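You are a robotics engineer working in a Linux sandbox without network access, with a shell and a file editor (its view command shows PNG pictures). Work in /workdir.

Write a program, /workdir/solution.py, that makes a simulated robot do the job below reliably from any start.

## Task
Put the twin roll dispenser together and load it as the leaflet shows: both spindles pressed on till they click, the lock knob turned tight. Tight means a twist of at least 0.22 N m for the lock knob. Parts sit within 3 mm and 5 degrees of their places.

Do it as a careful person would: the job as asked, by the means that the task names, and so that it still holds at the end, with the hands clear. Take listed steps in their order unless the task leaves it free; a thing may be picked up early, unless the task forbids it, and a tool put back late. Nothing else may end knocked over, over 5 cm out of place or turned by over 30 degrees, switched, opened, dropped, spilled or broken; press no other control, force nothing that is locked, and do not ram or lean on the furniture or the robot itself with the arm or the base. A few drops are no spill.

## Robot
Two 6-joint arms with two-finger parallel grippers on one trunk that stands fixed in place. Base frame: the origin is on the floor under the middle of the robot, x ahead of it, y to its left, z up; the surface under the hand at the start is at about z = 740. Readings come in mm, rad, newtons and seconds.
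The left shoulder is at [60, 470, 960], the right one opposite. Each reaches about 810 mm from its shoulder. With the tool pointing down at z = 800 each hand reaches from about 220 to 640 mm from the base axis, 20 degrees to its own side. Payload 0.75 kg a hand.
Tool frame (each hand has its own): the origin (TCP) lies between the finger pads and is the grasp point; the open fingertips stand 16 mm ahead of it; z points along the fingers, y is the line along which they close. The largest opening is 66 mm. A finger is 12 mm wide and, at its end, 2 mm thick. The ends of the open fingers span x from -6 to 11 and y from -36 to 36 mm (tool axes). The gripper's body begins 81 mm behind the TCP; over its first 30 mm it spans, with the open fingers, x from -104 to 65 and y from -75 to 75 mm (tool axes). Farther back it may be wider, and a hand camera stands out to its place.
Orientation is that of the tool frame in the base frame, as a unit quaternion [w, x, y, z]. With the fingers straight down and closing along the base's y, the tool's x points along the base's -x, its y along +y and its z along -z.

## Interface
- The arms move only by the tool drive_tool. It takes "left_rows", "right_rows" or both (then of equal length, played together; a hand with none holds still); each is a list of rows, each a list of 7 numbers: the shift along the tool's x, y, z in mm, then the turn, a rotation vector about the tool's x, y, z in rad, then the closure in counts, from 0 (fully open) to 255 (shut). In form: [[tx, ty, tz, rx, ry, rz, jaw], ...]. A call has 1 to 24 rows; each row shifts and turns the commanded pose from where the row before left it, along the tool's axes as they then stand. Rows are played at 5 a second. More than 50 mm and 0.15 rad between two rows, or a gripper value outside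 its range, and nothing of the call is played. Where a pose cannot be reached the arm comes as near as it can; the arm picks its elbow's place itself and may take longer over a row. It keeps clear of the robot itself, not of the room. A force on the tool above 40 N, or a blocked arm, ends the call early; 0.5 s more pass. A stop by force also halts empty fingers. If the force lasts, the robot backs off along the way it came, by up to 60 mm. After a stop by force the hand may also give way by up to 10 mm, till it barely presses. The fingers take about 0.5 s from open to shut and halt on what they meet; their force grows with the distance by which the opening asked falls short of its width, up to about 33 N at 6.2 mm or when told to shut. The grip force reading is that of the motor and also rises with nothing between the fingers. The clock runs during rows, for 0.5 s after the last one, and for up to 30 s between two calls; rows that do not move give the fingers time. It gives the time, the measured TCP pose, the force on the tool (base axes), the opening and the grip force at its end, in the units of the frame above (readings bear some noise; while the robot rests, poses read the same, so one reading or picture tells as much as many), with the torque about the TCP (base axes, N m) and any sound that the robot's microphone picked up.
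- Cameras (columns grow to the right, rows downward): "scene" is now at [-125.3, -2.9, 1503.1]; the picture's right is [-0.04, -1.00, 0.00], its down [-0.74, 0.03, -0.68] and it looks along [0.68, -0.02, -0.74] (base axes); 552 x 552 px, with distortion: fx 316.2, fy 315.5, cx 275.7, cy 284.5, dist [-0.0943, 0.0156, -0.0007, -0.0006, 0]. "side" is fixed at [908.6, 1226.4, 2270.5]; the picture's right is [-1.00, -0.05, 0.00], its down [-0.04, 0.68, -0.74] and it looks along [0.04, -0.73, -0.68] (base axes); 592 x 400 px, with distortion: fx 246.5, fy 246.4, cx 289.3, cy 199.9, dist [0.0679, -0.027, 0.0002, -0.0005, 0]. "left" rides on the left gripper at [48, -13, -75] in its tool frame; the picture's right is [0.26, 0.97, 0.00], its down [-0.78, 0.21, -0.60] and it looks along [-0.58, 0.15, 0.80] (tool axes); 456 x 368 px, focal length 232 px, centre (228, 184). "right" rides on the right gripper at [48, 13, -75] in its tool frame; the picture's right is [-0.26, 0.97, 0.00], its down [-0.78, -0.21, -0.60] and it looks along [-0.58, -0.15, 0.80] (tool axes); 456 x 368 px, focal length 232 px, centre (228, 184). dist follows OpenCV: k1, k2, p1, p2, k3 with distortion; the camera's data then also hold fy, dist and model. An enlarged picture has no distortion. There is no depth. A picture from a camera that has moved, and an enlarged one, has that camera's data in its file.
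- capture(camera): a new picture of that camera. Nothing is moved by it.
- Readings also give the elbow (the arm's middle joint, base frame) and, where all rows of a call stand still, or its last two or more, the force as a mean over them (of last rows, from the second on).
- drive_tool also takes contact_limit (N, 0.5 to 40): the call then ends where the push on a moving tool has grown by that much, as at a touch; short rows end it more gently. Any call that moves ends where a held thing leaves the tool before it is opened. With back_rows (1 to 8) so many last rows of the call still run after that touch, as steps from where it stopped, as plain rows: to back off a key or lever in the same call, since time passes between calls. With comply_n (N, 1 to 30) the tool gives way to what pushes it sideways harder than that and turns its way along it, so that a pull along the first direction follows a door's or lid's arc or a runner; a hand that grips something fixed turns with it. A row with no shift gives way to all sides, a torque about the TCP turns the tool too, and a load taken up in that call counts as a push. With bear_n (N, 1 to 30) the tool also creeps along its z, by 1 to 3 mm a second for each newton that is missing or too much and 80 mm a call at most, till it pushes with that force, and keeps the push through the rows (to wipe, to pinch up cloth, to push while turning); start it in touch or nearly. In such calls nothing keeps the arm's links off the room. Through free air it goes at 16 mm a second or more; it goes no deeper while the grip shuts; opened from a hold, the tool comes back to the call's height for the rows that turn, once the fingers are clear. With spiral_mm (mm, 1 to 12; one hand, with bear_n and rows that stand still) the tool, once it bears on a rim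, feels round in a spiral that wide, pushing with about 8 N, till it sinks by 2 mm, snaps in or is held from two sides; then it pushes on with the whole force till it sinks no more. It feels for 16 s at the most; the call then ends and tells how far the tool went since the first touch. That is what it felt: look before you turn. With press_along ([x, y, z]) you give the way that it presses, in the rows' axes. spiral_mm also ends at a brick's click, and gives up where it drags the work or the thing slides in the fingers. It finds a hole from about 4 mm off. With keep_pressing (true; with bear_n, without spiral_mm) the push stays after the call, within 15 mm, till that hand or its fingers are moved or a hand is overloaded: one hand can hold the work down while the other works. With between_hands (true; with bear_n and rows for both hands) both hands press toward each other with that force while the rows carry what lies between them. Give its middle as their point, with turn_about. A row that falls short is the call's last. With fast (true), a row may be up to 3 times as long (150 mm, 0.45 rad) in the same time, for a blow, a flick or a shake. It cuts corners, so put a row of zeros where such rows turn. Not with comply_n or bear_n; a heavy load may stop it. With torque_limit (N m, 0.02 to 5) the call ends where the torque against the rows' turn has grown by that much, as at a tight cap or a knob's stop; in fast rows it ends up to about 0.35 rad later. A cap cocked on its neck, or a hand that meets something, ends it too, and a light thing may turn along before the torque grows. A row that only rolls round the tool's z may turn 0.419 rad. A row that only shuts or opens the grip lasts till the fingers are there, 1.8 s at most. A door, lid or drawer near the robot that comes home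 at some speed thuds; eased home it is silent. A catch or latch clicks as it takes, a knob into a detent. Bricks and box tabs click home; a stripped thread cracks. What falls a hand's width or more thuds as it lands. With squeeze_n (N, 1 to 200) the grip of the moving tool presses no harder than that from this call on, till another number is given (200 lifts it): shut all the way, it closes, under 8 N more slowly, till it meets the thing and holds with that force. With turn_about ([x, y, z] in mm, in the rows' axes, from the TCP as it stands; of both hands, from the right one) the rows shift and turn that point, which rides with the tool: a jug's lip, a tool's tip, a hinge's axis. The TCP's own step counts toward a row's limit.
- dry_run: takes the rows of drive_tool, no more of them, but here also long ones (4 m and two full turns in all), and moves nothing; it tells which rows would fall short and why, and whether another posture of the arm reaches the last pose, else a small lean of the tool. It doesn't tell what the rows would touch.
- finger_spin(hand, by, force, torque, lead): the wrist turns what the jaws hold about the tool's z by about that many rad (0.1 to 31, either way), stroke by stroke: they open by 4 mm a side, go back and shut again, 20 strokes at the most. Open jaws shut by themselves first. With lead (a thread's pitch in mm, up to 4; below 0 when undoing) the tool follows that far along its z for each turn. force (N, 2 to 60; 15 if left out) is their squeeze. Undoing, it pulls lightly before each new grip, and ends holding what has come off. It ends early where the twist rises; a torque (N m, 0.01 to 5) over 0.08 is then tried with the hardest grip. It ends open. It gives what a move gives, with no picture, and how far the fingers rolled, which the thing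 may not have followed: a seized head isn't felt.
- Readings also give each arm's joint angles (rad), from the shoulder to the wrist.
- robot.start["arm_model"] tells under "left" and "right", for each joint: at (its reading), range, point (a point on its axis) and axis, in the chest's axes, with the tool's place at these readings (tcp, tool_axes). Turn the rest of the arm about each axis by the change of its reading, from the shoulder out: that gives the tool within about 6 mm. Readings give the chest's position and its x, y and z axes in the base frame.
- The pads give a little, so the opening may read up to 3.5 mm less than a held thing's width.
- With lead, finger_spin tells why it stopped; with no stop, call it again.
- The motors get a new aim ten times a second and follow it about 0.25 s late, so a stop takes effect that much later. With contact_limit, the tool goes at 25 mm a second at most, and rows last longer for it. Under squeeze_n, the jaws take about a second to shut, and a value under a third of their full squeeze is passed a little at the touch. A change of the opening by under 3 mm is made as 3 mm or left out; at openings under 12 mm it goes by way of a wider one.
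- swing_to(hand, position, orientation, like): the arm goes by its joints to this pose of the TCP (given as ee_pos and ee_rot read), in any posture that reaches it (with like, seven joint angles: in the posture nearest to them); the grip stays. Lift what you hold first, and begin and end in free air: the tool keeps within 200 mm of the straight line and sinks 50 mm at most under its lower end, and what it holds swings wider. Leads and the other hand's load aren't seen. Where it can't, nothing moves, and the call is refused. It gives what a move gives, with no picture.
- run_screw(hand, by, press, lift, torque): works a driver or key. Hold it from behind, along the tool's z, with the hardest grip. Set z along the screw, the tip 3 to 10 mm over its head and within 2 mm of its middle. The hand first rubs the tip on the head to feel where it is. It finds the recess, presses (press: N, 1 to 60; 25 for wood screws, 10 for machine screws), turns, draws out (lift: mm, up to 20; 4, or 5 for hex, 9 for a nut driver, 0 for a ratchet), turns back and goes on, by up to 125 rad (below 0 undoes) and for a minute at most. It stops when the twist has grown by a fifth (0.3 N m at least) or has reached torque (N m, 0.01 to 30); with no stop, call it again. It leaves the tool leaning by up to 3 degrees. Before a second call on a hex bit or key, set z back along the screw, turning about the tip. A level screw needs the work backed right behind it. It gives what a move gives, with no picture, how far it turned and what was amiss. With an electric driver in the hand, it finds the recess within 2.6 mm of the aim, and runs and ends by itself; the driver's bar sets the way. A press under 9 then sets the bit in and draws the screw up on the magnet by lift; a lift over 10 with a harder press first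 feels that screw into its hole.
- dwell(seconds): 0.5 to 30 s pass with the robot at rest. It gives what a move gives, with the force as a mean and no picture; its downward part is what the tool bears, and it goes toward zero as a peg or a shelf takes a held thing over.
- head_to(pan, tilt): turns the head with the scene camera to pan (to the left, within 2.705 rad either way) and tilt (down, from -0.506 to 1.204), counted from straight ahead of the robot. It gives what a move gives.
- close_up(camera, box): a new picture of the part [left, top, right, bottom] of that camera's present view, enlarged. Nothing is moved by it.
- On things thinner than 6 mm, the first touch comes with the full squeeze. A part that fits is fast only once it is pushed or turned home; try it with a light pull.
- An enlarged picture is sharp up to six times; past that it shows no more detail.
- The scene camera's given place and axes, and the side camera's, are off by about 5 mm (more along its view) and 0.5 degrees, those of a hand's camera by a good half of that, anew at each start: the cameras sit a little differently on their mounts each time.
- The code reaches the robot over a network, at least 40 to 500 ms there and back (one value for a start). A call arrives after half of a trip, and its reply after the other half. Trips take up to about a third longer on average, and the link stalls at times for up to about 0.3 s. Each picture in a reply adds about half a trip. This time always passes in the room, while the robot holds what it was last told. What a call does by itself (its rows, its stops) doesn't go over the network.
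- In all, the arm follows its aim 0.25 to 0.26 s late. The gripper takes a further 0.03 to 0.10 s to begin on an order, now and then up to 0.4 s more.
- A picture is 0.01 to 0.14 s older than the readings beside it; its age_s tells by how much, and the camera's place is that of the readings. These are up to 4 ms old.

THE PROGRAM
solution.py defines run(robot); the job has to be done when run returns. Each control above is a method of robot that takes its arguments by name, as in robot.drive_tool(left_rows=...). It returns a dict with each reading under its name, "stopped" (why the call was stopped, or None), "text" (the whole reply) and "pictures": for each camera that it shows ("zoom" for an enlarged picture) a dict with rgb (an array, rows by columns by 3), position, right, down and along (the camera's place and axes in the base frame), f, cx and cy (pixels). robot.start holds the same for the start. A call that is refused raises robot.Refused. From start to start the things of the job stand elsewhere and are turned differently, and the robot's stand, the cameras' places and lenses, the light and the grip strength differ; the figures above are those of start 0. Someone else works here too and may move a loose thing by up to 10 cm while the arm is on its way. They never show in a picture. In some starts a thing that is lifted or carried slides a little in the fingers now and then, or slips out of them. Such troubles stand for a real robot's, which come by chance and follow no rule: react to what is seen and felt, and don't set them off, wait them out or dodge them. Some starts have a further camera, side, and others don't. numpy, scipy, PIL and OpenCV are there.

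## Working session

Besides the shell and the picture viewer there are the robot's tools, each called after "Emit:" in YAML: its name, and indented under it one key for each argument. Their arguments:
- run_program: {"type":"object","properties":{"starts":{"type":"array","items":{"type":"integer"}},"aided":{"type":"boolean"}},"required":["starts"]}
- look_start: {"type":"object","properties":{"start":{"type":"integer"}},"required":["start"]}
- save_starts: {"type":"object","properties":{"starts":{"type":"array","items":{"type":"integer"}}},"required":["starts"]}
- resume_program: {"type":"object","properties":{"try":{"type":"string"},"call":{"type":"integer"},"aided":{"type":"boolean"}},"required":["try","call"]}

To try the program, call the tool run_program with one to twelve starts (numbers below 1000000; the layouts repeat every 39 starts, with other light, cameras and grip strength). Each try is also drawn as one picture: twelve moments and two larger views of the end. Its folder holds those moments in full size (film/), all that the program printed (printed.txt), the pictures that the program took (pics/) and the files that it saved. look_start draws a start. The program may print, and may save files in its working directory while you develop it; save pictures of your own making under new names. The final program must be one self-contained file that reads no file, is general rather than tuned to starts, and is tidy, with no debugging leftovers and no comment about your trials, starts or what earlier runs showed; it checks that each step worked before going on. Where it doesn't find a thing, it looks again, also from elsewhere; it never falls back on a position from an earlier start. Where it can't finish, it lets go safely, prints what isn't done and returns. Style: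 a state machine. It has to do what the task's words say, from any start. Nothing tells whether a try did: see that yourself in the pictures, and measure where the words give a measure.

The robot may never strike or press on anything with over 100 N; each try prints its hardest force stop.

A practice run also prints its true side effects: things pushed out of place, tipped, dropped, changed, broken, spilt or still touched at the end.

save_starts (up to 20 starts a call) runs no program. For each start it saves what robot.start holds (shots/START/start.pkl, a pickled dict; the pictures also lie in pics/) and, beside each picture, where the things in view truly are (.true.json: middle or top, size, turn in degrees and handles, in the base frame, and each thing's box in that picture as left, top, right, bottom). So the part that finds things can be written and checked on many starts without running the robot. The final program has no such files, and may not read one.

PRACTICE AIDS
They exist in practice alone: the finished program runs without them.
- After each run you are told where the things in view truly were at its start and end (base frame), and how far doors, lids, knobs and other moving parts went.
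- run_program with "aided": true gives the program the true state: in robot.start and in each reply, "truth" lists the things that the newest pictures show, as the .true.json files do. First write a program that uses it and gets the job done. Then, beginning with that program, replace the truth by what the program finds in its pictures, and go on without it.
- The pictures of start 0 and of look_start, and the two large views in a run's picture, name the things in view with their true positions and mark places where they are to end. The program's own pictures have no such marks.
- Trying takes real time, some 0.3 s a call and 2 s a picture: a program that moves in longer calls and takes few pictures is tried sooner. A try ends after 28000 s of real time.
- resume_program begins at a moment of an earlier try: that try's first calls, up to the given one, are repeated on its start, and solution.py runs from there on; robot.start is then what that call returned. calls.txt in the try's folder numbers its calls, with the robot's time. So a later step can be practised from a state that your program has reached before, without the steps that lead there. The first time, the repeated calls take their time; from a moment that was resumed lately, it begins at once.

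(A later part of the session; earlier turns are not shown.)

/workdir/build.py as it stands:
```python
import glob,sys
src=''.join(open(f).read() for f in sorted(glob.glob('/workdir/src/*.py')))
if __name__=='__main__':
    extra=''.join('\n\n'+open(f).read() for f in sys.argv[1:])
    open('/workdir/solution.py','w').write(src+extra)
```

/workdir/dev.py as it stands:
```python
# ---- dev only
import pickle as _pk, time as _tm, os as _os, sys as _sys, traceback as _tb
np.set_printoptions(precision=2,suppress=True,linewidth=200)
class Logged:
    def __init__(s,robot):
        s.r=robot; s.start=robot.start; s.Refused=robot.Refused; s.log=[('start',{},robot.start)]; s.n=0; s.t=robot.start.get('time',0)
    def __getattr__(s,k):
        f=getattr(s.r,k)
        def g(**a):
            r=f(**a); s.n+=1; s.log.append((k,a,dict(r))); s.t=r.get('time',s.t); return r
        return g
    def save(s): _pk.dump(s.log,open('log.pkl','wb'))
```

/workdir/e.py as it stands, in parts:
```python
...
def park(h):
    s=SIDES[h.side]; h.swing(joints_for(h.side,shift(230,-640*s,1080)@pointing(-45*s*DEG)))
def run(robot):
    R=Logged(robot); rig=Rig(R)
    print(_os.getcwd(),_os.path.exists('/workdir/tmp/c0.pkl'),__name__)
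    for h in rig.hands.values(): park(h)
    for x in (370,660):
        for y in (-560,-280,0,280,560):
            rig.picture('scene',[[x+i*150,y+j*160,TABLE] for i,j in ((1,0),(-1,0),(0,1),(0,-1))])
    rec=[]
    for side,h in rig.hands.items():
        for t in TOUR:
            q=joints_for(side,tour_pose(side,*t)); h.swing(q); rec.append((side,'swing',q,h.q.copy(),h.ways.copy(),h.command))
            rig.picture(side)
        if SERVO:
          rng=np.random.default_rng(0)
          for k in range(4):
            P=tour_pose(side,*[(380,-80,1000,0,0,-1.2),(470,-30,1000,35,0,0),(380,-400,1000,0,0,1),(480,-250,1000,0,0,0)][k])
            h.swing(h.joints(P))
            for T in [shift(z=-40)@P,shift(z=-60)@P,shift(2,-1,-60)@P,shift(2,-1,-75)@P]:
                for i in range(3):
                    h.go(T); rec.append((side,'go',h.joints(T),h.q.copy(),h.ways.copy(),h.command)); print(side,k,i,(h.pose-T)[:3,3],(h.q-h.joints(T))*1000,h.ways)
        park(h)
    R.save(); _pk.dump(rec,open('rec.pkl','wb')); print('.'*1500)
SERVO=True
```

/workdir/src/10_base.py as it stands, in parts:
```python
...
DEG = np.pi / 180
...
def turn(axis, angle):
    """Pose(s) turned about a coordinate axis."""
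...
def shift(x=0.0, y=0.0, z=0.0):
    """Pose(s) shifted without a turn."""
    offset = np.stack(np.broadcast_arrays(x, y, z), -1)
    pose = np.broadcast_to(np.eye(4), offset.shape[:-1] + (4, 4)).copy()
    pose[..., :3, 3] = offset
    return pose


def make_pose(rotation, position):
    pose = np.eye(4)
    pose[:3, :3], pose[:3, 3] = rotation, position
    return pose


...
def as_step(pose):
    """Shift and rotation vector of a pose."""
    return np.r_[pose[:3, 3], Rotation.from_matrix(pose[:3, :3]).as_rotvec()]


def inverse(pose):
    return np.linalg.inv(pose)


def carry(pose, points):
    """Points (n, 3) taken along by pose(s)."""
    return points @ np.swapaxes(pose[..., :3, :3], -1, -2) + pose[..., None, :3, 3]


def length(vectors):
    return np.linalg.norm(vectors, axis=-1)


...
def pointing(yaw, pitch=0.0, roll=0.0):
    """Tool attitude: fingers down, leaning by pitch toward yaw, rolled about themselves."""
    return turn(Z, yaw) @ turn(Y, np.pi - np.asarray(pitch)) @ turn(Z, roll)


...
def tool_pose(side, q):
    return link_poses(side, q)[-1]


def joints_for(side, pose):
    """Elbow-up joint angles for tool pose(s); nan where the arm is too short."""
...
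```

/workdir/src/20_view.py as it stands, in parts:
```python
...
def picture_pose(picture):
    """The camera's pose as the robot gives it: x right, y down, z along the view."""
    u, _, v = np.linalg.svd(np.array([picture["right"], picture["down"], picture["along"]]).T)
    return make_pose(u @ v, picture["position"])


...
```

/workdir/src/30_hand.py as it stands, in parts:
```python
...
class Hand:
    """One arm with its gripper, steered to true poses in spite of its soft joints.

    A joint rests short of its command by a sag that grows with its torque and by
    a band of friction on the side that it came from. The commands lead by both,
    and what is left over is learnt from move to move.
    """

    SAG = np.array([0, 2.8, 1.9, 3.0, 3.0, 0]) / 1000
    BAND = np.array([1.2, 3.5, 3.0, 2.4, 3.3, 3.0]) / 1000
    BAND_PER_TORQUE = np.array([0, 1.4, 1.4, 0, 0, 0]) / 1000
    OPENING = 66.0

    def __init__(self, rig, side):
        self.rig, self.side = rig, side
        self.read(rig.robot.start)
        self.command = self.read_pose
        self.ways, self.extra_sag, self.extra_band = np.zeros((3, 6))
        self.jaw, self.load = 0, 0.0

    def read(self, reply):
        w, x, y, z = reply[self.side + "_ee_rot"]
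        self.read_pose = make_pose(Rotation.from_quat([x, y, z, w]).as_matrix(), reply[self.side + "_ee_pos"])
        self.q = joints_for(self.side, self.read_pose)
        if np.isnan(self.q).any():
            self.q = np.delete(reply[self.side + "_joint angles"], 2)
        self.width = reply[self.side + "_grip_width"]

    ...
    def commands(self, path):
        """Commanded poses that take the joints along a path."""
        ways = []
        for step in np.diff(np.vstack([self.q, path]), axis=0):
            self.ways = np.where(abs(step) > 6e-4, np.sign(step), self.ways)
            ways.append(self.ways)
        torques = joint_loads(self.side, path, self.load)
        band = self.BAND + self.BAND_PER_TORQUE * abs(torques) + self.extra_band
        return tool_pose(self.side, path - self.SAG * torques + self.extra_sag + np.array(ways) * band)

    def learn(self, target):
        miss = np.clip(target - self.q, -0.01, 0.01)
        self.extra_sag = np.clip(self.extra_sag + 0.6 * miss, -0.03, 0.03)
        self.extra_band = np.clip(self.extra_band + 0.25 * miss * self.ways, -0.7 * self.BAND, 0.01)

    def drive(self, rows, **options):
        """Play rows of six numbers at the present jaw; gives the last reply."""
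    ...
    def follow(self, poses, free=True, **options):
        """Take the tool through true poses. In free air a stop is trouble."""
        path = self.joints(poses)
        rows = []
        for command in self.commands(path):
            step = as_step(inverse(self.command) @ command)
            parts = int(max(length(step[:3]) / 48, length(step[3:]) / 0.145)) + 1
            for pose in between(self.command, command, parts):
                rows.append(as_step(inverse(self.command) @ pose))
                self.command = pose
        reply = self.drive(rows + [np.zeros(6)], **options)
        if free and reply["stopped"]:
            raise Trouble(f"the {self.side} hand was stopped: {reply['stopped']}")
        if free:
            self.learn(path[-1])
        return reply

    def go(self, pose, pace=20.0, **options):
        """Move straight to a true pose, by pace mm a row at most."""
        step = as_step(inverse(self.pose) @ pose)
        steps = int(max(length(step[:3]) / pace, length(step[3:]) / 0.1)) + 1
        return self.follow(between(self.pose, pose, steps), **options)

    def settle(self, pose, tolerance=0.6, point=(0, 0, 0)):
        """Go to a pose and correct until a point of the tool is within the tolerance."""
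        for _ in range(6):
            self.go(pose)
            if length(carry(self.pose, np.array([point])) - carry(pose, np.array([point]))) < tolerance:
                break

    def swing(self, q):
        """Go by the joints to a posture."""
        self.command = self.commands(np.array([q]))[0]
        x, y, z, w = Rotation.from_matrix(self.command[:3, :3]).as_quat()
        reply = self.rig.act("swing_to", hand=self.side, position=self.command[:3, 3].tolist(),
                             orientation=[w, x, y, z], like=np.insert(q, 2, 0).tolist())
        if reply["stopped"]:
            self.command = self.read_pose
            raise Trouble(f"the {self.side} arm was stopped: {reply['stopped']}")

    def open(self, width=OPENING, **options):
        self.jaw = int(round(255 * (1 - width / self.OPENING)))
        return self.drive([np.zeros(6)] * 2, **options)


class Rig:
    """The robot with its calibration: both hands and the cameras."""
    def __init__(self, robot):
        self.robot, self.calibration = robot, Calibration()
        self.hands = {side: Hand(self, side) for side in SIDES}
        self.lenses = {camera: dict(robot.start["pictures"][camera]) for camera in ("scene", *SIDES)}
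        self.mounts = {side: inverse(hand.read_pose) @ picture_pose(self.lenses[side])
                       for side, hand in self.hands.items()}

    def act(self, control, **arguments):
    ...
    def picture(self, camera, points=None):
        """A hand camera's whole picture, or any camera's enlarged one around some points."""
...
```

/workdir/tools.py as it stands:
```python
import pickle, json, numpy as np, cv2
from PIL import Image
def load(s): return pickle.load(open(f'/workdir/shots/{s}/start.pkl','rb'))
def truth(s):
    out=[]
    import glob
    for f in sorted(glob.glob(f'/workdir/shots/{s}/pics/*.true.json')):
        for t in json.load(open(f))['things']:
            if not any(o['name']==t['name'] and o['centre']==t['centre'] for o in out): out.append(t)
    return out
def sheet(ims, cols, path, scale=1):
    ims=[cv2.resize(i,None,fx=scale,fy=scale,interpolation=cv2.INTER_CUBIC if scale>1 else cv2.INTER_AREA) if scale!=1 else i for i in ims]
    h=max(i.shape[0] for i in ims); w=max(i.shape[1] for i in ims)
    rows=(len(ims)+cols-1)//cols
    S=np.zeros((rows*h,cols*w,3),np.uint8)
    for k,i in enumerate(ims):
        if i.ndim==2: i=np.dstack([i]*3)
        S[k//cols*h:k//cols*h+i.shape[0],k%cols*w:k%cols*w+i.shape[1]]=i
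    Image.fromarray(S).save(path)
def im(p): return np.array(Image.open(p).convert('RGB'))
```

```bash
cd /workdir && cat > an12.py <<'EOF'
import build; exec(build.src)
import pickle,sys
np.set_printoptions(precision=1,suppress=True,linewidth=220)
L=pickle.load(open('runs/007_start8/log.pkl','rb'))
def rp(r,s):
    w,x,y,z=r[s+'_ee_rot']; return make_pose(Rotation.from_quat([x,y,z,w]).as_matrix(),r[s+'_ee_pos'])
E=[];F=[];last=None;G=[]
for k,a,r in L:
    if 'time' in r:
        last=r
        if 'right_rows' in a or a.get('hand')=='right':
            q=np.delete(r['right_joint angles'],2); E.append(joints_for('right',rp(r,'right'))-q); F.append(as_step(inverse(tool_pose('right',q))@rp(r,'right')))
    if k=='capture' and a['camera']=='right':
        p=r['pictures']['right']; q=np.delete(last['right_joint angles'],2)
        G.append(np.r_[as_step(inverse(rp(last,'right'))@picture_pose(p)),as_step(inverse(tool_pose('right',q))@picture_pose(p))])
print(np.std(E,0)*1e3,np.std(F,0)*[1,1,1,1e3,1e3,1e3])
print((np.array(G)-np.mean(G,0))*([1,1,1,1e3,1e3,1e3]*2)); print(repr(p['along'].tolist()),p['position'].tolist())
rec=pickle.load(open('runs/007_start8/rec.pkl','rb'))
rec=[x for x in rec if x[0]=='right' and x[1]=='go']
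pq=None
for (k,a,r),x in list(zip([l for l in L if 'right_rows' in l[1]],rec))[:24]:
    q=np.delete(r['right_joint angles'],2); c=joints_for('right',x[5])
    if pq is not None: print(len(a['right_rows']),r['time'],'dc',(c-pc)*1e3,'dq',(q-pq)*1e3,'c-q',(c-q)*1e3,(x[5]-rp(r,'right'))[:3,3])
    pq,pc=q,c
EOF
python3 an12.py | sed 's/  */ /g'
```

```text
[0.8 0.9 1.3 1.1 1.4 1.2] [0.3 0.3 0.3 0.8 1.2 1.2]
[[-0. 0.5 0.3 0.6 1.8 -0.4 -0.1 0.1 0.2 -0.7 0.3 0.7]
 [-0.8 -0.2 -0.7 1.4 3.2 0.7 -1. -0. -0.8 2.9 4.8 0.3]
 [ 0.1 -0.4 -0.2 -0. -1.1 -0.5 -0. -0.2 -0.4 -0.8 -2.6 -0.7]
 [-0.1 0. 0.2 -0.7 -1.4 -0.2 0.3 -0. 0.6 0.8 -0.3 -1.3]
 [ 0.7 0.3 0.1 0.4 -1. -1. 0.6 1. -0.1 0. -1.1 1. ]
 [ 0.7 -0.1 0.1 -1.7 -1.4 -0.2 0.5 -0.1 -0.2 -0.9 -0.7 0. ]
 [-0.3 0.5 -0. 2.6 0.2 0.7 0.1 0. -0.1 0.4 -0.9 -0.4]
 [ 0. 0.1 -0. -1.3 2.6 0.2 0. 0.4 0.3 -0.5 2.2 0.8]
 [ 0.2 -0.9 0.2 -0.6 -2. -0.3 0.1 -0.9 0.4 0.8 -0.2 -0.8]
 [-0.4 0.2 0.1 -0.8 -0.8 0.9 -0.5 -0.2 0. -2.1 -1.7 0.4]]
[0.7471, 0.5767, -0.3306] [404.5, -81.4, 994.1]
2 154.8 dc [ 0.6 2.1 -18.1 -2. 8.6 7.5] dq [ 2. 6. -5. -9. 7. 8.] c-q [ 0.5 -8.6 -15.6 4.6 2.1 0.5] [0.7 2.9 8.8]
2 156.1 dc [ -3. -30.7 12.9 8.9 -4. -7. ] dq [ -2. -6. 2. 12. -1. -10.] c-q [ -0.6 -33.3 -4.7 1.6 -1. 3.5] [ 0.6 0.7 18.3]
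3 157.6 dc [ 0.9 38.8 50.4 -3.9 -62.5 4.7] dq [ 0. 4. 57. -1. -65. 7.] c-q [ 0.3 1.5 -11.3 -1.3 1.5 1.3] [1.9 1.8 2.8]
2 159.0 dc [ 0.4 7.5 -16.8 -2.2 5.7 -0. ] dq [ 0. 12. -8. 0. 5. 0.] c-q [ 0.7 -3. -20.2 -3.6 2.2 1.2] [3.1 3.1 7.1]
2 160.3 dc [ 0.3 -32.8 12.5 -1.2 -3.9 -0.2] dq [ 0. -7. 0. -4. -2. 0.] c-q [ 1. -28.8 -7.7 -0.7 0.3 1. ] [ 1. 1.6 16.6]
2 161.6 dc [-3.9 32.6 0.6 4. -2. -6.5] dq [ 0. 4. 0. 2. -1. 0.] c-q [-2.8 -0.2 -7.1 1.3 -0.7 -5.5] [1.8 0.4 2.1]
2 162.9 dc [ -2.8 0.5 -14.3 -0.3 4.8 -3.6] dq [-3. 8. -9. 0. 10. -4.] c-q [ -2.7 -7.7 -12.4 1. -5.9 -5.2] [3.1 2.4 7.3]
2 164.2 dc [ 0.3 -32. 17.2 -2.8 -6.6 -1.9] dq [ 0. -3. 3. -2. -9. -5.] c-q [ -2.4 -36.7 1.9 0.2 -3.6 -2.1] [ 1.1 0.2 17.6]
2 165.5 dc [ 0.2 34.9 37.2 2.9 -44.1 6.2] dq [ 0. 5. 34. 0. -36. 4.] c-q [ -2.2 -6.8 5. 3.1 -11.7 0.2] [0.9 0.6 2.1]
2 166.8 dc [ 0.3 0.2 4. 0.3 -5.9 -3.5] dq [ 0. 2. 5. 0. -9. 0.] c-q [-1.9 -8.7 4. 3.4 -8.6 -3.4] [0.6 1. 2.9]
2 168.1 dc [ 0.3 0.5 -16.9 1.7 6.7 -0.9] dq [ 0. 1. -4. 0. 5. 0.] c-q [-1.6 -9.2 -8.9 5.1 -6.9 -4.3] [1.9 3.4 7.2]
3 171.7 dc [ -57.8 -67.2 129.7 0.3 -666.7 1207.9] dq [ -60. -71. 124. 4. -675. 1207.] c-q [ 0.6 -5.4 -3.2 1.4 1.4 -3.4] [0.1 0.5 4.4]
2 173.0 dc [ -0.3 2.6 -16.7 0.4 8.4 -5.6] dq [ 0. 3. -2. 3. 10. -12.] c-q [ 0.3 -5.8 -17.9 -1.2 -0.2 3. ] [ 3.1 2.9 11. ]
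2 174.3 dc [ 0.1 0.2 -3.7 -5. 0.6 6.6] dq [ 0. 4. -12. -3. 6. 6.] c-q [ 0.4 -9.5 -9.6 -3.2 -5.6 3.6] [ 2.3 2.1 10.4]
3 175.8 dc [ 1. 16. 55.2 -4.1 -61.1 3.8] dq [ 0. 12. 47. -4. -60. 5.] c-q [ 1.4 -5.5 -1.4 -3.3 -6.7 2.3] [1. 1.3 5. ]
2 177.1 dc [ 0.1 4.1 -16.3 4.9 4.3 -5.8] dq [ 0. 5. -3. -7. 0. 3.] c-q [ 1.4 -6.5 -14.7 8.6 -2.4 -6.5] [ 1.7 4. 10.1]
2 178.4 dc [ 0.2 -30. -1.4 6.4 2.4 -4.7] dq [ 0. 0. -4. 9. 5. -10.] c-q [ 1.6 -36.5 -12.1 6. -5.1 -1.1] [ 1.6 3.6 27.3]
2 179.8 dc [-4.5 31.1 12.5 4.4 -4.8 -4.3] dq [-1. 0. 2. 14. -5. -9.] c-q [-1.9 -5.3 -1.5 -3.6 -4.9 3.6] [ 2.1 -0.3 4.3]
2 181.1 dc [ -2.4 1.4 -14.3 -9.9 3.9 5.4] dq [ 0. 2. 0. -16. 5. 14.] c-q [ -4.3 -5.9 -15.8 2.5 -6. -5. ] [ 4.9 1.9 10. ]
2 182.4 dc [-2.7 0.4 -2.7 6.3 -0.2 -7.3] dq [-2. 0. -2. 2. -7. -3.] c-q [ -5. -5.5 -16.5 6.8 0.9 -9.3] [ 4.1 1.7 10. ]
2 183.7 dc [ 0.2 16.4 37.6 2.5 -40.4 -1.8] dq [ -2. 18. 23. 7. -33. -6.] c-q [-2.8 -7.1 -1.9 2.3 -6.6 -5.1] [2.3 0. 5.2]
2 185.0 dc [ 4.3 -31.8 1. -3.7 -2.5 3.1] dq [ 2. -4. 0. -4. -1. 4.] c-q [ -0.5 -35. -0.9 2.6 -8.1 -6. ] [ 1.5 1.7 23. ]
2 186.3 dc [-3.8 31. 0.1 2.3 -0.7 -3.6] dq [ 0. 0. 2. 0. 0. -4.] c-q [-4.3 -3.9 -2.7 4.9 -8.9 -5.7] [2.8 0.4 4.8]
```

```bash
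cd /workdir && cat > e2.py <<'EOF'
def run(robot):
    R=Logged(robot); rig=Rig(R); rig.hands['left'].swing(joints_for('left',shift(230,640,1080)@pointing(45*DEG)))
    h=rig.hands['right']; q=joints_for('right',shift(400,-110,930)@pointing(.8,10*DEG,.5)); h.swing(q)
    c=joints_for('right',h.command); rec=[]
    def to(c,tag,still=1):
        P=tool_pose('right',c); r=h.drive([as_step(inverse(h.command)@P)]+[np.zeros(6)]*still); h.command=P
        rec.append((tag,c.copy(),h.q.copy(),np.delete(r['right_joint angles'],2),r['time']))
    for i in range(5): to(c,'still')
    for j,d,n in ((0,1.5,6),(1,3,12),(2,2.5,10),(3,2,7),(4,2,7),(5,2,7)):
        for s in [1]*n+[-1]*(2*n)+[1]*n:
            c[j]+=s*d/1000; to(c,j)
    R.save(); _pk.dump(rec,open('rec.pkl','wb'))
EOF
python3 build.py dev.py e2.py
```

```text
(no output)
```

Emit:
run_program:
  starts: [8]
  aided: true

```text
start 8: the program ran to its end; ended at 269 s after 203 calls; force stops 0; side effects: none; picture: runs/008_start8/film.png
truly, at the start (base frame, mm): back plate middle [538.0, -211.0, 811.0], turned 81.0 degrees; dispenser cover middle [523.0, -522.0, 805.0], turned 97.0 degrees; shutter middle [355.0, -356.0, 793.0], turned -87.0 degrees; brake ring middle [368.0, 192.0, 745.0], turned -138.0 degrees; pink toilet roll middle [475.0, 47.0, 789.0], turned -161.0 degrees; brake ring middle [294.0, -8.0, 745.0], turned 168.0 degrees; pink toilet roll middle [489.0, 244.0, 789.0], turned 107.0 degrees; lock knob middle [286.0, -388.0, 751.0], turned -46.0 degrees; roll spindle middle [342.0, 319.0, 758.0], turned -118.0 degrees; roll spindle middle [360.0, -237.0, 758.0], turned 149.0 degrees; slotted block middle [355.0, -356.0, 754.0], turned -87.0 degrees; dispenser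 leaflet middle [782.0, -220.0, 873.0], turned -83.0 degrees
truly, at the end (base frame, mm): back plate middle [535.0, -157.0, 811.0], turned 80.0 degrees; dispenser cover middle [523.0, -522.0, 805.0], turned 97.0 degrees; shutter middle [355.0, -356.0, 793.0], turned -87.0 degrees; brake ring middle [368.0, 192.0, 745.0], turned -138.0 degrees; pink toilet roll middle [475.0, 47.0, 789.0], turned -161.0 degrees; brake ring middle [294.0, -8.0, 745.0], turned 168.0 degrees; pink toilet roll middle [489.0, 244.0, 789.0], turned 107.0 degrees; lock knob middle [286.0, -388.0, 751.0], turned -46.0 degrees; roll spindle middle [342.0, 319.0, 758.0], turned -118.0 degrees; roll spindle middle [360.0, -237.0, 758.0], turned 149.0 degrees; slotted block middle [355.0, -356.0, 754.0], turned -87.0 degrees; dispenser leaflet middle [782.0, -220.0, 873.0], turned -83.0 degrees
```

```bash
cd /workdir && python3 -c "import matplotlib; print(matplotlib.__version__)"; cat >> tools.py <<'EOF'
def plot(series,path,W=1500,H=220):
    """series: list of panels, each a list of 1-D arrays"""
    cols=[(255,0,0),(0,0,255),(0,160,0),(200,120,0),(150,0,150),(0,150,150)]; ims=[]
    for pan in series:
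        I=np.full((H,W,3),255,np.uint8); lo=min(np.nanmin(a) for a in pan); hi=max(np.nanmax(a) for a in pan)+1e-9; n=max(len(a) for a in pan)
        st=10**np.floor(np.log10(hi-lo)); st=st/5 if (hi-lo)/st<2 else st/2 if (hi-lo)/st<4 else st
        Yf=lambda v:int(H-10-(v-lo)/(hi-lo)*(H-20))
        for v in np.arange(np.ceil(lo/st)*st,hi,st): cv2.line(I,(0,Yf(v)),(W,Yf(v)),(220,220,220)); cv2.putText(I,'%g'%round(v,4),(2,Yf(v)),0,.4,(0,0,0))
        for a,c in zip(pan,cols):
            p=np.array([[40+i*(W-50)/max(n-1,1),Yf(v)] for i,v in enumerate(a) if np.isfinite(v)]).astype(int); cv2.polylines(I,[p],False,c)
            for u in p: cv2.circle(I,tuple(map(int,u)),1,c)
        I[-1]=0; ims.append(I)
    sheet(ims,1,path)
EOF
python3 - <<'EOF'
from tools import *
rec=pickle.load(open('runs/008_start8/rec.pkl','rb'))
c,q,j=[np.array([r[k] for r in rec]) for k in(1,2,3)]
plot([[(x[:,i]-c[0,i])*1e3 for x in(c,q,j)] for i in range(6)],'tmp/a.png')
EOF
```

```text
Traceback (most recent call last):
  File "<string>", line 1, in <module>
    import matplotlib; print(matplotlib.__version__)
    ^^^^^^^^^^^^^^^^^
ModuleNotFoundError: No module named 'matplotlib'
```

View /workdir/tmp/a.png

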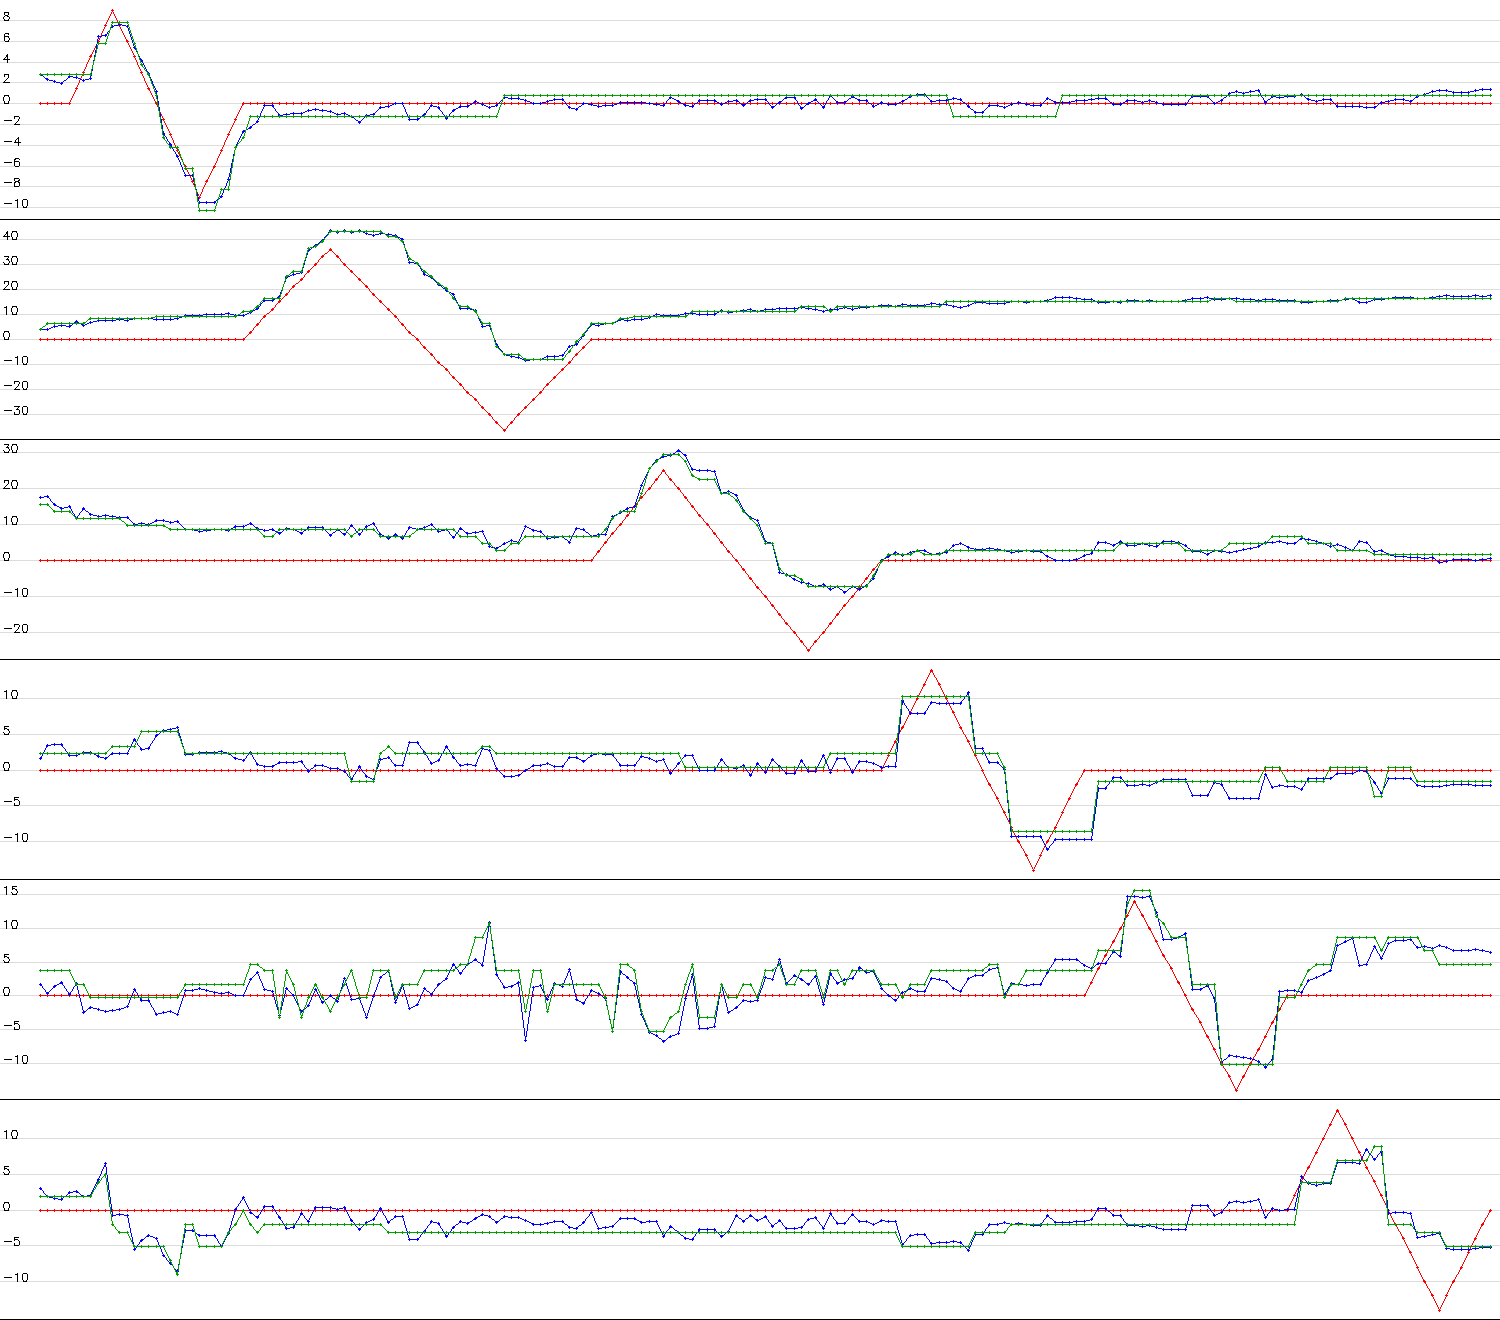

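```bash
cd /workdir && cat > e2.py <<'EOF'
def run(robot):
    R=Logged(robot); rig=Rig(R); rig.hands['left'].swing(joints_for('left',shift(230,640,1080)@pointing(45*DEG)))
    h=rig.hands['right']; q=joints_for('right',shift(400,-110,930)@pointing(.8,10*DEG,.5)); h.swing(q)
    c=joints_for('right',h.command); rec=[]
    def to(c,mode):
        P=tool_pose('right',c)
        if mode=='swing':
            x,y,z,w=Rotation.from_matrix(P[:3,:3]).as_quat()
            r=rig.act('swing_to',hand='right',position=P[:3,3].tolist(),orientation=[w,x,y,z],like=np.insert(c,2,0).tolist())
        if mode=='roll':
            Q=P@turn(Z,.03); r=h.drive([as_step(inverse(h.command)@Q),[0,0,0,0,0,-.03],np.zeros(6)])
        if mode=='slow':
            r=h.drive([as_step(inverse(h.command)@P)]+[np.zeros(6)]*7)
        h.command=P
        rec.append((mode,c.copy(),h.q.copy(),np.delete(r['right_joint angles'],2),r['time']))
    for mode in ('swing','roll','slow'):
      for j,d,n in ((0,2,4),(2,4,6),(3,3,4),(4,3,4)):
        for s in [1]*n+[-1]*(2*n)+[1]*n:
            c[j]+=s*d/1000; to(c,mode)
    R.save(); _pk.dump(rec,open('rec.pkl','wb'))
EOF
python3 build.py dev.py e2.py
```

```text
(no output)
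```

Emit:
run_program:
  starts: [8]
  aided: true

```text
start 8: the program ran to its end; ended at 375 s after 218 calls; force stops 0; side effects: none; picture: runs/009_start8/film.png
truly, at the start (base frame, mm): back plate middle [538.0, -211.0, 811.0], turned 81.0 degrees; dispenser cover middle [523.0, -522.0, 805.0], turned 97.0 degrees; shutter middle [355.0, -356.0, 793.0], turned -87.0 degrees; brake ring middle [368.0, 192.0, 745.0], turned -138.0 degrees; pink toilet roll middle [475.0, 47.0, 789.0], turned -161.0 degrees; brake ring middle [294.0, -8.0, 745.0], turned 168.0 degrees; pink toilet roll middle [489.0, 244.0, 789.0], turned 107.0 degrees; lock knob middle [286.0, -388.0, 751.0], turned -46.0 degrees; roll spindle middle [342.0, 319.0, 758.0], turned -118.0 degrees; roll spindle middle [360.0, -237.0, 758.0], turned 149.0 degrees; slotted block middle [355.0, -356.0, 754.0], turned -87.0 degrees; dispenser leaflet middle [782.0, -220.0, 873.0], turned -83.0 degrees
truly, at the end (base frame, mm): back plate middle [538.0, -211.0, 811.0], turned 81.0 degrees; dispenser cover middle [523.0, -522.0, 805.0], turned 97.0 degrees; shutter middle [355.0, -356.0, 793.0], turned -87.0 degrees; brake ring middle [368.0, 192.0, 745.0], turned -138.0 degrees; pink toilet roll middle [475.0, 47.0, 789.0], turned -161.0 degrees; brake ring middle [294.0, -8.0, 745.0], turned 168.0 degrees; pink toilet roll middle [489.0, 244.0, 789.0], turned 107.0 degrees; lock knob middle [286.0, -388.0, 751.0], turned -46.0 degrees; roll spindle middle [342.0, 319.0, 758.0], turned -118.0 degrees; roll spindle middle [360.0, -237.0, 758.0], turned 149.0 degrees; slotted block middle [355.0, -356.0, 754.0], turned -87.0 degrees; dispenser leaflet middle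 [782.0, -220.0, 873.0], turned -83.0 degrees
```

```bash
cd /workdir && python3 - <<'EOF'
from tools import *
rec=pickle.load(open('runs/009_start8/rec.pkl','rb'))
c,q,j=[np.array([r[k] for r in rec]) for k in(1,2,3)]
print(np.diff([r[4] for r in rec])[::12])
plot([[(x[:,i]-c[0,i])*1e3 for x in(c,q,j)] for i in range(6)],'tmp/a.png',H=180)
EOF
```

```text
[1.2 1.1 1.1 1.1 1.1 1.1 1.5 1.5 1.5 1.5 1.5 1.5 2.5 2.5 2.5 2.6 2.5 2.5]
```

View /workdir/tmp/a.png

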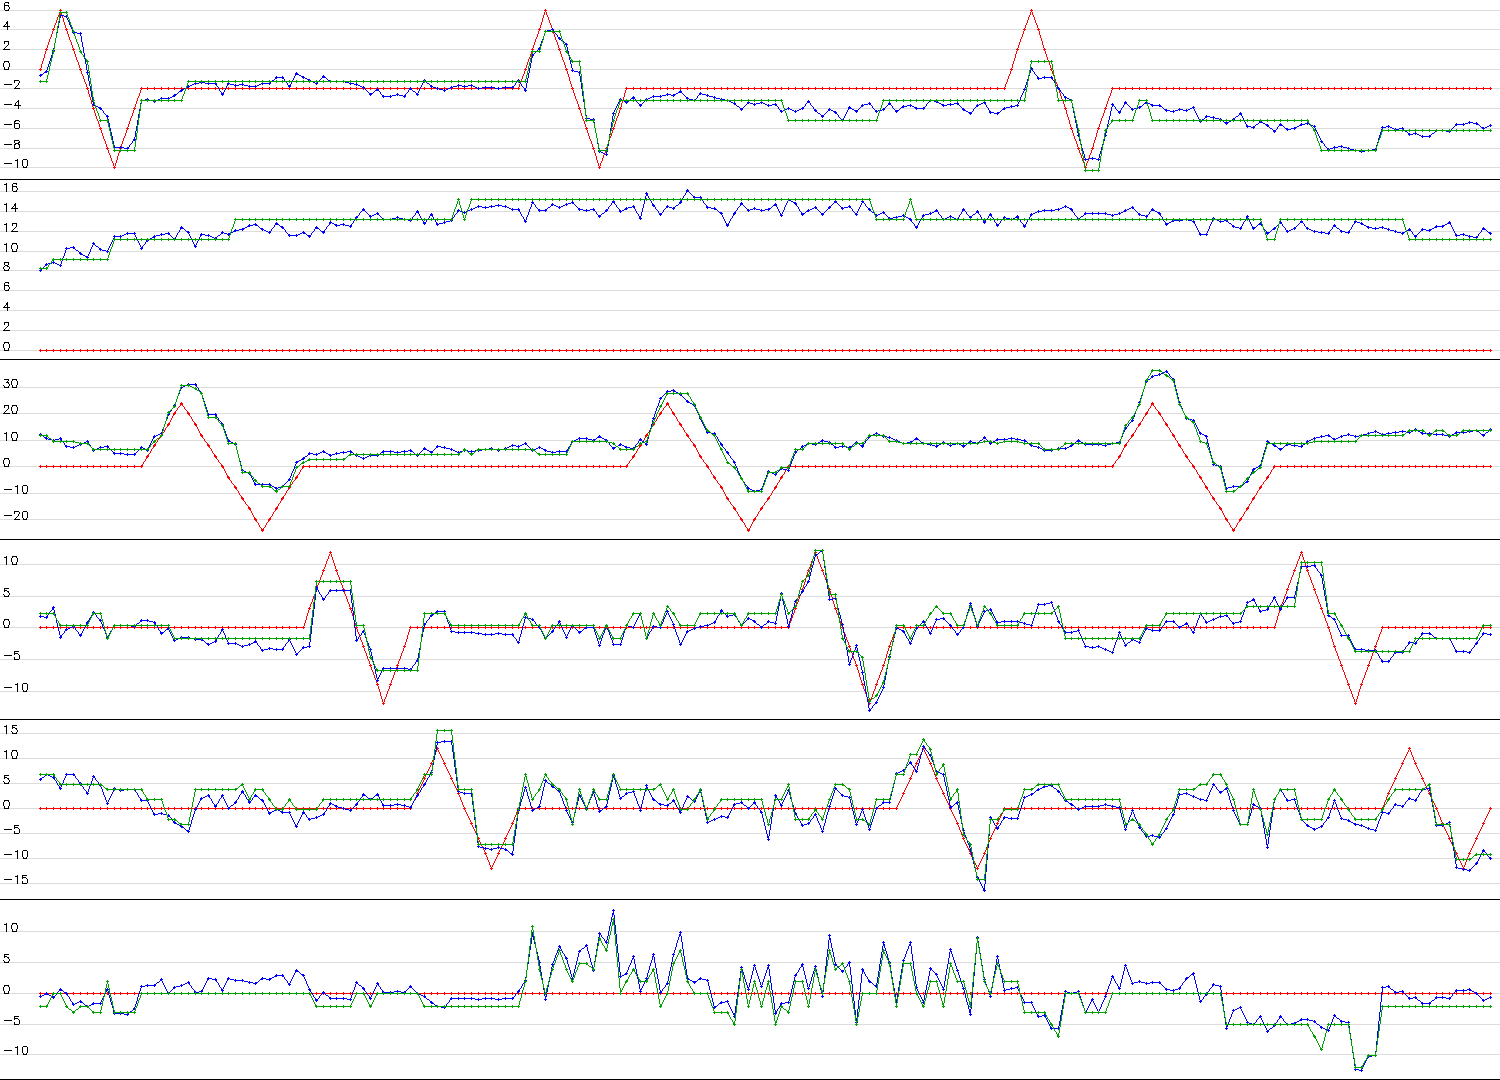

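```bash
cd /workdir && python3 - <<'EOF'
import re
s=open('src/30_hand.py').read()
s=s.replace('''    SAG = np.array([0, 2.8, 1.9, 3.0, 3.0, 0]) / 1000
    BAND = np.array([1.2, 3.5, 3.0, 2.4, 3.3, 3.0]) / 1000
    BAND_PER_TORQUE = np.array([0, 1.4, 1.4, 0, 0, 0]) / 1000
''','''    SAG = np.array([0, 2.8, 2.6, 3.0, 3.0, 0]) / 1000
    BAND = np.array([1.0, 3.0, 2.0, 1.2, 1.5, 1.5]) / 1000
    BAND_PER_TORQUE = np.array([0, 1.25, 1.2, 0, 0, 0]) / 1000
''')
s=s.replace('''        miss = np.clip(target - self.q, -0.01, 0.01)
        self.extra_sag = np.clip(self.extra_sag + 0.6 * miss, -0.03, 0.03)
        self.extra_band = np.clip(self.extra_band + 0.25 * miss * self.ways, -0.7 * self.BAND, 0.01)
''','''        miss = np.clip(target - self.q, -0.012, 0.012)
        self.extra_sag = np.clip(self.extra_sag + 0.6 * miss, -0.03, 0.03)
        self.extra_band = np.clip(self.extra_band + 0.08 * miss * self.ways, -self.BAND, 2 * self.BAND)
''')
s=s.replace("abs(step) > 6e-4","abs(step) > 1e-3")
s=s.replace("rows + [np.zeros(6)]","rows + [np.zeros(6)] * 2")
s=s.replace("length(step[3:]) / 0.1)) + 1","length(step[3:]) / 0.1)) + 2")
s=s.replace('''        for _ in range(6):
            self.go(pose)
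            if length(carry(self.pose, np.array([point])) - carry(pose, np.array([point]))) < tolerance:
                break
''','''        point = np.array([point], float)
        for _ in range(8):
            miss = (carry(pose, point) - carry(self.pose, point))[0]
            if length(as_step(inverse(self.pose) @ pose)[3:]) > 0.008:
                self.go(pose)
            elif length(miss * [1, 1, 0.4]) > tolerance:
                self.go(shift(*miss) @ self.pose)
            else:
                break
''')
open('src/30_hand.py','w').write(s)
s=open('e.py').read()
a=s.index("            for T in [shift(z=-40)"); b=s.index("        park(h)\n    R.save")
s=s[:a]+'''            for T in [shift(z=-30)@P,shift(2,-1,-45)@P,shift(-1,0,-60)@P]:
                n=R.n; h.settle(T,.5,(0,0,70)); e=lambda T:((h.pose-T)@[0,0,70,1])[:3]
                a=e(T); n=R.n-n; T=shift(z=-6)@T; h.go(T); b=e(T); print(side,k,n,a,b,as_step(inverse(T)@h.pose)[3:]*1e3); rec.append((side,'set',n,a,b))
'''+s[b:]
s=s.replace("rig.picture(side)\n","rig.picture(side)\n").replace("; print('.'*1500)","")
open('e.py','w').write(s)
EOF
python3 build.py dev.py e.py
```

```text
(no output)
```

Emit:
run_program:
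  starts: [1,2]
  aided: true

```text
start 1: the program ran to its end; ended at 331 s after 213 calls; force stops 0; side effects: none; picture: runs/010_start1/film.png
truly, at the start (base frame, mm): back plate middle [520.0, 25.0, 811.0], turned 82.0 degrees; dispenser cover middle [501.0, -299.0, 805.0], turned -84.0 degrees; shutter middle [345.0, -176.0, 793.0], turned -96.0 degrees; brake ring middle [302.0, 332.0, 745.0], turned -131.0 degrees; pink toilet roll middle [336.0, 61.0, 789.0], turned -127.0 degrees; brake ring middle [501.0, 523.0, 745.0], turned -30.0 degrees; pink toilet roll middle [508.0, 354.0, 789.0], turned -130.0 degrees; lock knob middle [350.0, -79.0, 751.0], turned 71.0 degrees; roll spindle middle [463.0, 215.0, 758.0], turned 23.0 degrees; roll spindle middle [325.0, 217.0, 758.0], turned -90.0 degrees; slotted block middle [345.0, -176.0, 754.0], turned -96.0 degrees
truly, at the end (base frame, mm): back plate middle [520.0, 25.0, 811.0], turned 82.0 degrees; dispenser cover middle [501.0, -299.0, 805.0], turned -84.0 degrees; shutter middle [345.0, -176.0, 793.0], turned -96.0 degrees; brake ring middle [302.0, 332.0, 745.0], turned -131.0 degrees; pink toilet roll middle [336.0, 61.0, 789.0], turned -127.0 degrees; brake ring middle [501.0, 523.0, 745.0], turned -30.0 degrees; pink toilet roll middle [508.0, 354.0, 789.0], turned -130.0 degrees; lock knob middle [350.0, -79.0, 751.0], turned 71.0 degrees; roll spindle middle [463.0, 215.0, 758.0], turned 23.0 degrees; roll spindle middle [325.0, 217.0, 758.0], turned -90.0 degrees
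/workdir/runs/010_start1 True <run_path>
left 0 4 [-0.32  0.03  0.7 ] [-0.12 -0.37 -0.8 ] [ 1.01 -1.73 -0.96]
left 0 2 [ 0.11  0.35 -0.8 ] [ 0.18 -0.07  0.8 ] [ 1.01 -1.73 -0.96]
left 0 5 [ 0.09 -0.24  0.8 ] [-0.77  0.42 -1.3 ] [ 1.73  1.01 -0.96]
left 1 1 [-0.13  0.24  0.72] [-0.61  0.53 -1.87] [0.83 1.65 0.4 ]
left 1 6 [ 0.19 -0.08 -0.36] [-0.32  0.29  0.74] [ 1.27 -1.1  -1.66]
left 1 8 [-0.74  0.43 -1.79] [-0.13 -0.85  1.4 ] [-1.36 -5.08 -4.68]
left 2 3 [-0.01 -0.24 -0.5 ] [ 0.74 -0.81  0.8 ] [ 4.46 -0.32  5.06]
left 2 4 [ 0.07 -0.09 -0.7 ] [ 0.39 -0.14  1.2 ] [0.32 4.46 0.6 ]
left 2 3 [ 0.17  0.05 -0.8 ] [1.15 0.87 0.8 ] [ 1.85  0.76 -3.86]
left 3 8 [0.06 0.6  0.4 ] [ 1.17 -0.17  3.  ] [-0.96 -3.88  0.17]
left 3 1 [-0.33 -0.34 -0.2 ] [-0.13 -0.64  0.1 ] [ 0.51 -6.3   0.17]
left 3 8 [-0.36 -0.23  0.  ] [-0.1  -0.57 -0.9 ] [ 1.46 -2.42  0.17]
right 0 4 [-0.   0.3 -0.9] [ 0.03 -0.62 -0.6 ] [-1.73  1.01  0.96]
right 0 2 [ 0.39 -0.15  0.1 ] [ 1.38 -0.43  0.1 ] [-1.01 -1.73  0.96]
right 0 4 [-0.37  0.28  0.1 ] [ 0.28  1.37 -0.9 ] [-1.01 -1.73  0.96]
right 1 8 [-0.28  0.62  1.27] [ 0.22  1.28 -0.3 ] [ 0.45 -2.4  -1.64]
right 1 8 [ 0.31 -0.16  0.17] [-0.4   0.71  1.66] [-3.05 -3.92 -0.54]
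right 1 5 [-0.1   0.3  -0.04] [0.26 0.31 1.63] [ 0.6  -3.33  4.92]
right 2 8 [2.03 0.01 0.2 ] [ 1.04  0.5  -0.1 ] [-4.46 -0.32  3.86]
right 2 8 [-1.32  0.82 -1.  ] [1.04 0.51 1.4 ] [-4.46 -0.32 -5.06]
right 2 8 [-0.21  0.28  0.5 ] [1.68 0.48 0.6 ] [-2.61 -1.08 -3.21]
right 3 8 [ 0.13 -0.14  0.  ] [-0.51 -0.1   0.  ] [-1.43  5.83 -0.17]
right 3 8 [-0.46  0.33  0.2 ] [ 0.13 -0.04 -0.7 ] [1.94 0.48 1.77]
right 3 3 [-0.06 -0.17  0.6 ] [0.07 0.54 1.7 ] [-0.51 -6.31  1.77]

start 2: the program ran to its end; ended at 294 s after 206 calls; force stops 0; side effects: none; picture: runs/010_start2/film.png
truly, at the start (base frame, mm): back plate middle [574.0, -114.0, 811.0], turned -108.0 degrees; dispenser cover middle [618.0, -429.0, 805.0], turned -51.0 degrees; shutter middle [352.0, -260.0, 793.0], turned -109.0 degrees; brake ring middle [453.0, 163.0, 745.0], turned 73.0 degrees; pink toilet roll middle [572.0, 127.0, 789.0], turned -157.0 degrees; brake ring middle [466.0, 371.0, 745.0], turned -163.0 degrees; pink toilet roll middle [598.0, 417.0, 789.0], turned 132.0 degrees; lock knob middle [359.0, -359.0, 751.0], turned 51.0 degrees; roll spindle middle [412.0, 49.0, 758.0], turned 57.0 degrees; roll spindle middle [343.0, -73.0, 758.0], turned 109.0 degrees; slotted block middle [352.0, -260.0, 754.0], turned -109.0 degrees
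truly, at the end (base frame, mm): back plate middle [574.0, -114.0, 811.0], turned -108.0 degrees; dispenser cover middle [618.0, -429.0, 805.0], turned -51.0 degrees; shutter middle [352.0, -260.0, 793.0], turned -109.0 degrees; brake ring middle [453.0, 163.0, 745.0], turned 73.0 degrees; pink toilet roll middle [572.0, 127.0, 789.0], turned -157.0 degrees; brake ring middle [466.0, 371.0, 745.0], turned -163.0 degrees; pink toilet roll middle [598.0, 417.0, 789.0], turned 132.0 degrees; lock knob middle [359.0, -359.0, 751.0], turned 51.0 degrees; roll spindle middle [412.0, 49.0, 758.0], turned 57.0 degrees; roll spindle middle [343.0, -73.0, 758.0], turned 109.0 degrees
/workdir/runs/010_start2 True <run_path>
left 0 2 [0.09 0.25 0.1 ] [ 0.07 -0.52  0.5 ] [-1.73 -1.01 -0.96]
left 0 6 [0.07 0.28 0.3 ] [-1.62  2.47 -2.69] [13.1   5.34 -5.43]
left 0 7 [ 0.2 -0.3  0.7] [-1.69 -0.15 -1.5 ] [ 2.74 -0.72  1.77]
left 1 4 [ 0.26  0.17 -0.9 ] [0.53 0.15 0.34] [ 0.28  1.41 -1.35]
left 1 8 [-0.72  0.    0.69] [-1.53 -1.75  0.97] [3.92 0.82 4.11]
left 1 1 [ 0.07 -0.25  0.07] [1.14 0.21 0.61] [-0.48 -0.34 -1.11]
left 2 4 [-0.07  0.35  0.2 ] [0.4 0.  0. ] [ 5.99 -4.01 -1.25]
left 2 8 [0.9 0.5 0.2] [-0.1  0.4  1.5] [-0.    0.   -1.25]
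left 2 3 [-0.27 -0.25 -0.6 ] [0.08 0.32 0.6 ] [ 2.61 -1.08 -1.25]
left 3 7 [-0.27 -0.36  0.  ] [ 0.4  -1.27  1.2 ] [ 1.46 -2.42  0.17]
left 3 8 [ 0.61 -1.04  2.4 ] [-1.33  0.56 -0.4 ] [ 1.94 -0.48  2.11]
left 3 8 [ 0.4  -0.33 -0.2 ] [ 0.17  0.7  -0.2 ] [-2.42 -1.46  2.11]
right 0 2 [ 0.07 -0.18  0.6 ] [0.37 0.32 1.7 ] [ 1.73 -1.01  0.96]
right 0 8 [-0.66  0.16  0.7 ] [-1.7   1.18  0.7 ] [ 1.43 -5.47  0.96]
right 0 8 [-0.38  0.4  -1.1 ] [-0.16 -0.76  1.2 ] [ 3.45 -2.02  0.96]
right 1 5 [-0.09 -0.45  0.38] [0.79 0.25 3.02] [-0.42 -7.9   2.48]
right 1 2 [-0.15 -0.04 -0.64] [ 0.35 -0.94  1.66] [-2.06 -1.41 -0.85]
right 1 3 [-0.09  0.05 -0.32] [0.16 0.16 0.45] [3.98 1.18 0.  ]
right 2 3 [ 0.25  0.37 -0.2 ] [-0.05  0.47  0.9 ] [ 1.85 -0.76  1.25]
right 2 8 [-0.13  0.95  0.7 ] [ 0.28  1.08 -1.3 ] [-2.61 -1.08  3.86]
right 2 3 [0.03 0.05 0.9 ] [0.18 0.08 1.  ] [-2.61 -1.08  1.25]
right 3 4 [-0.3  -0.17  0.7 ] [0.03 0.26 0.5 ] [ 1.94  0.48 -2.11]
right 3 7 [-0.34 -0.2   0.1 ] [ 0.37 -0.    2.1 ] [ 2.42 -1.46 -0.17]
right 3 1 [ 0.17 -0.2   0.7 ] [ 0.07  0.87 -0.4 ] [ 0.96 -3.88 -0.17]
```

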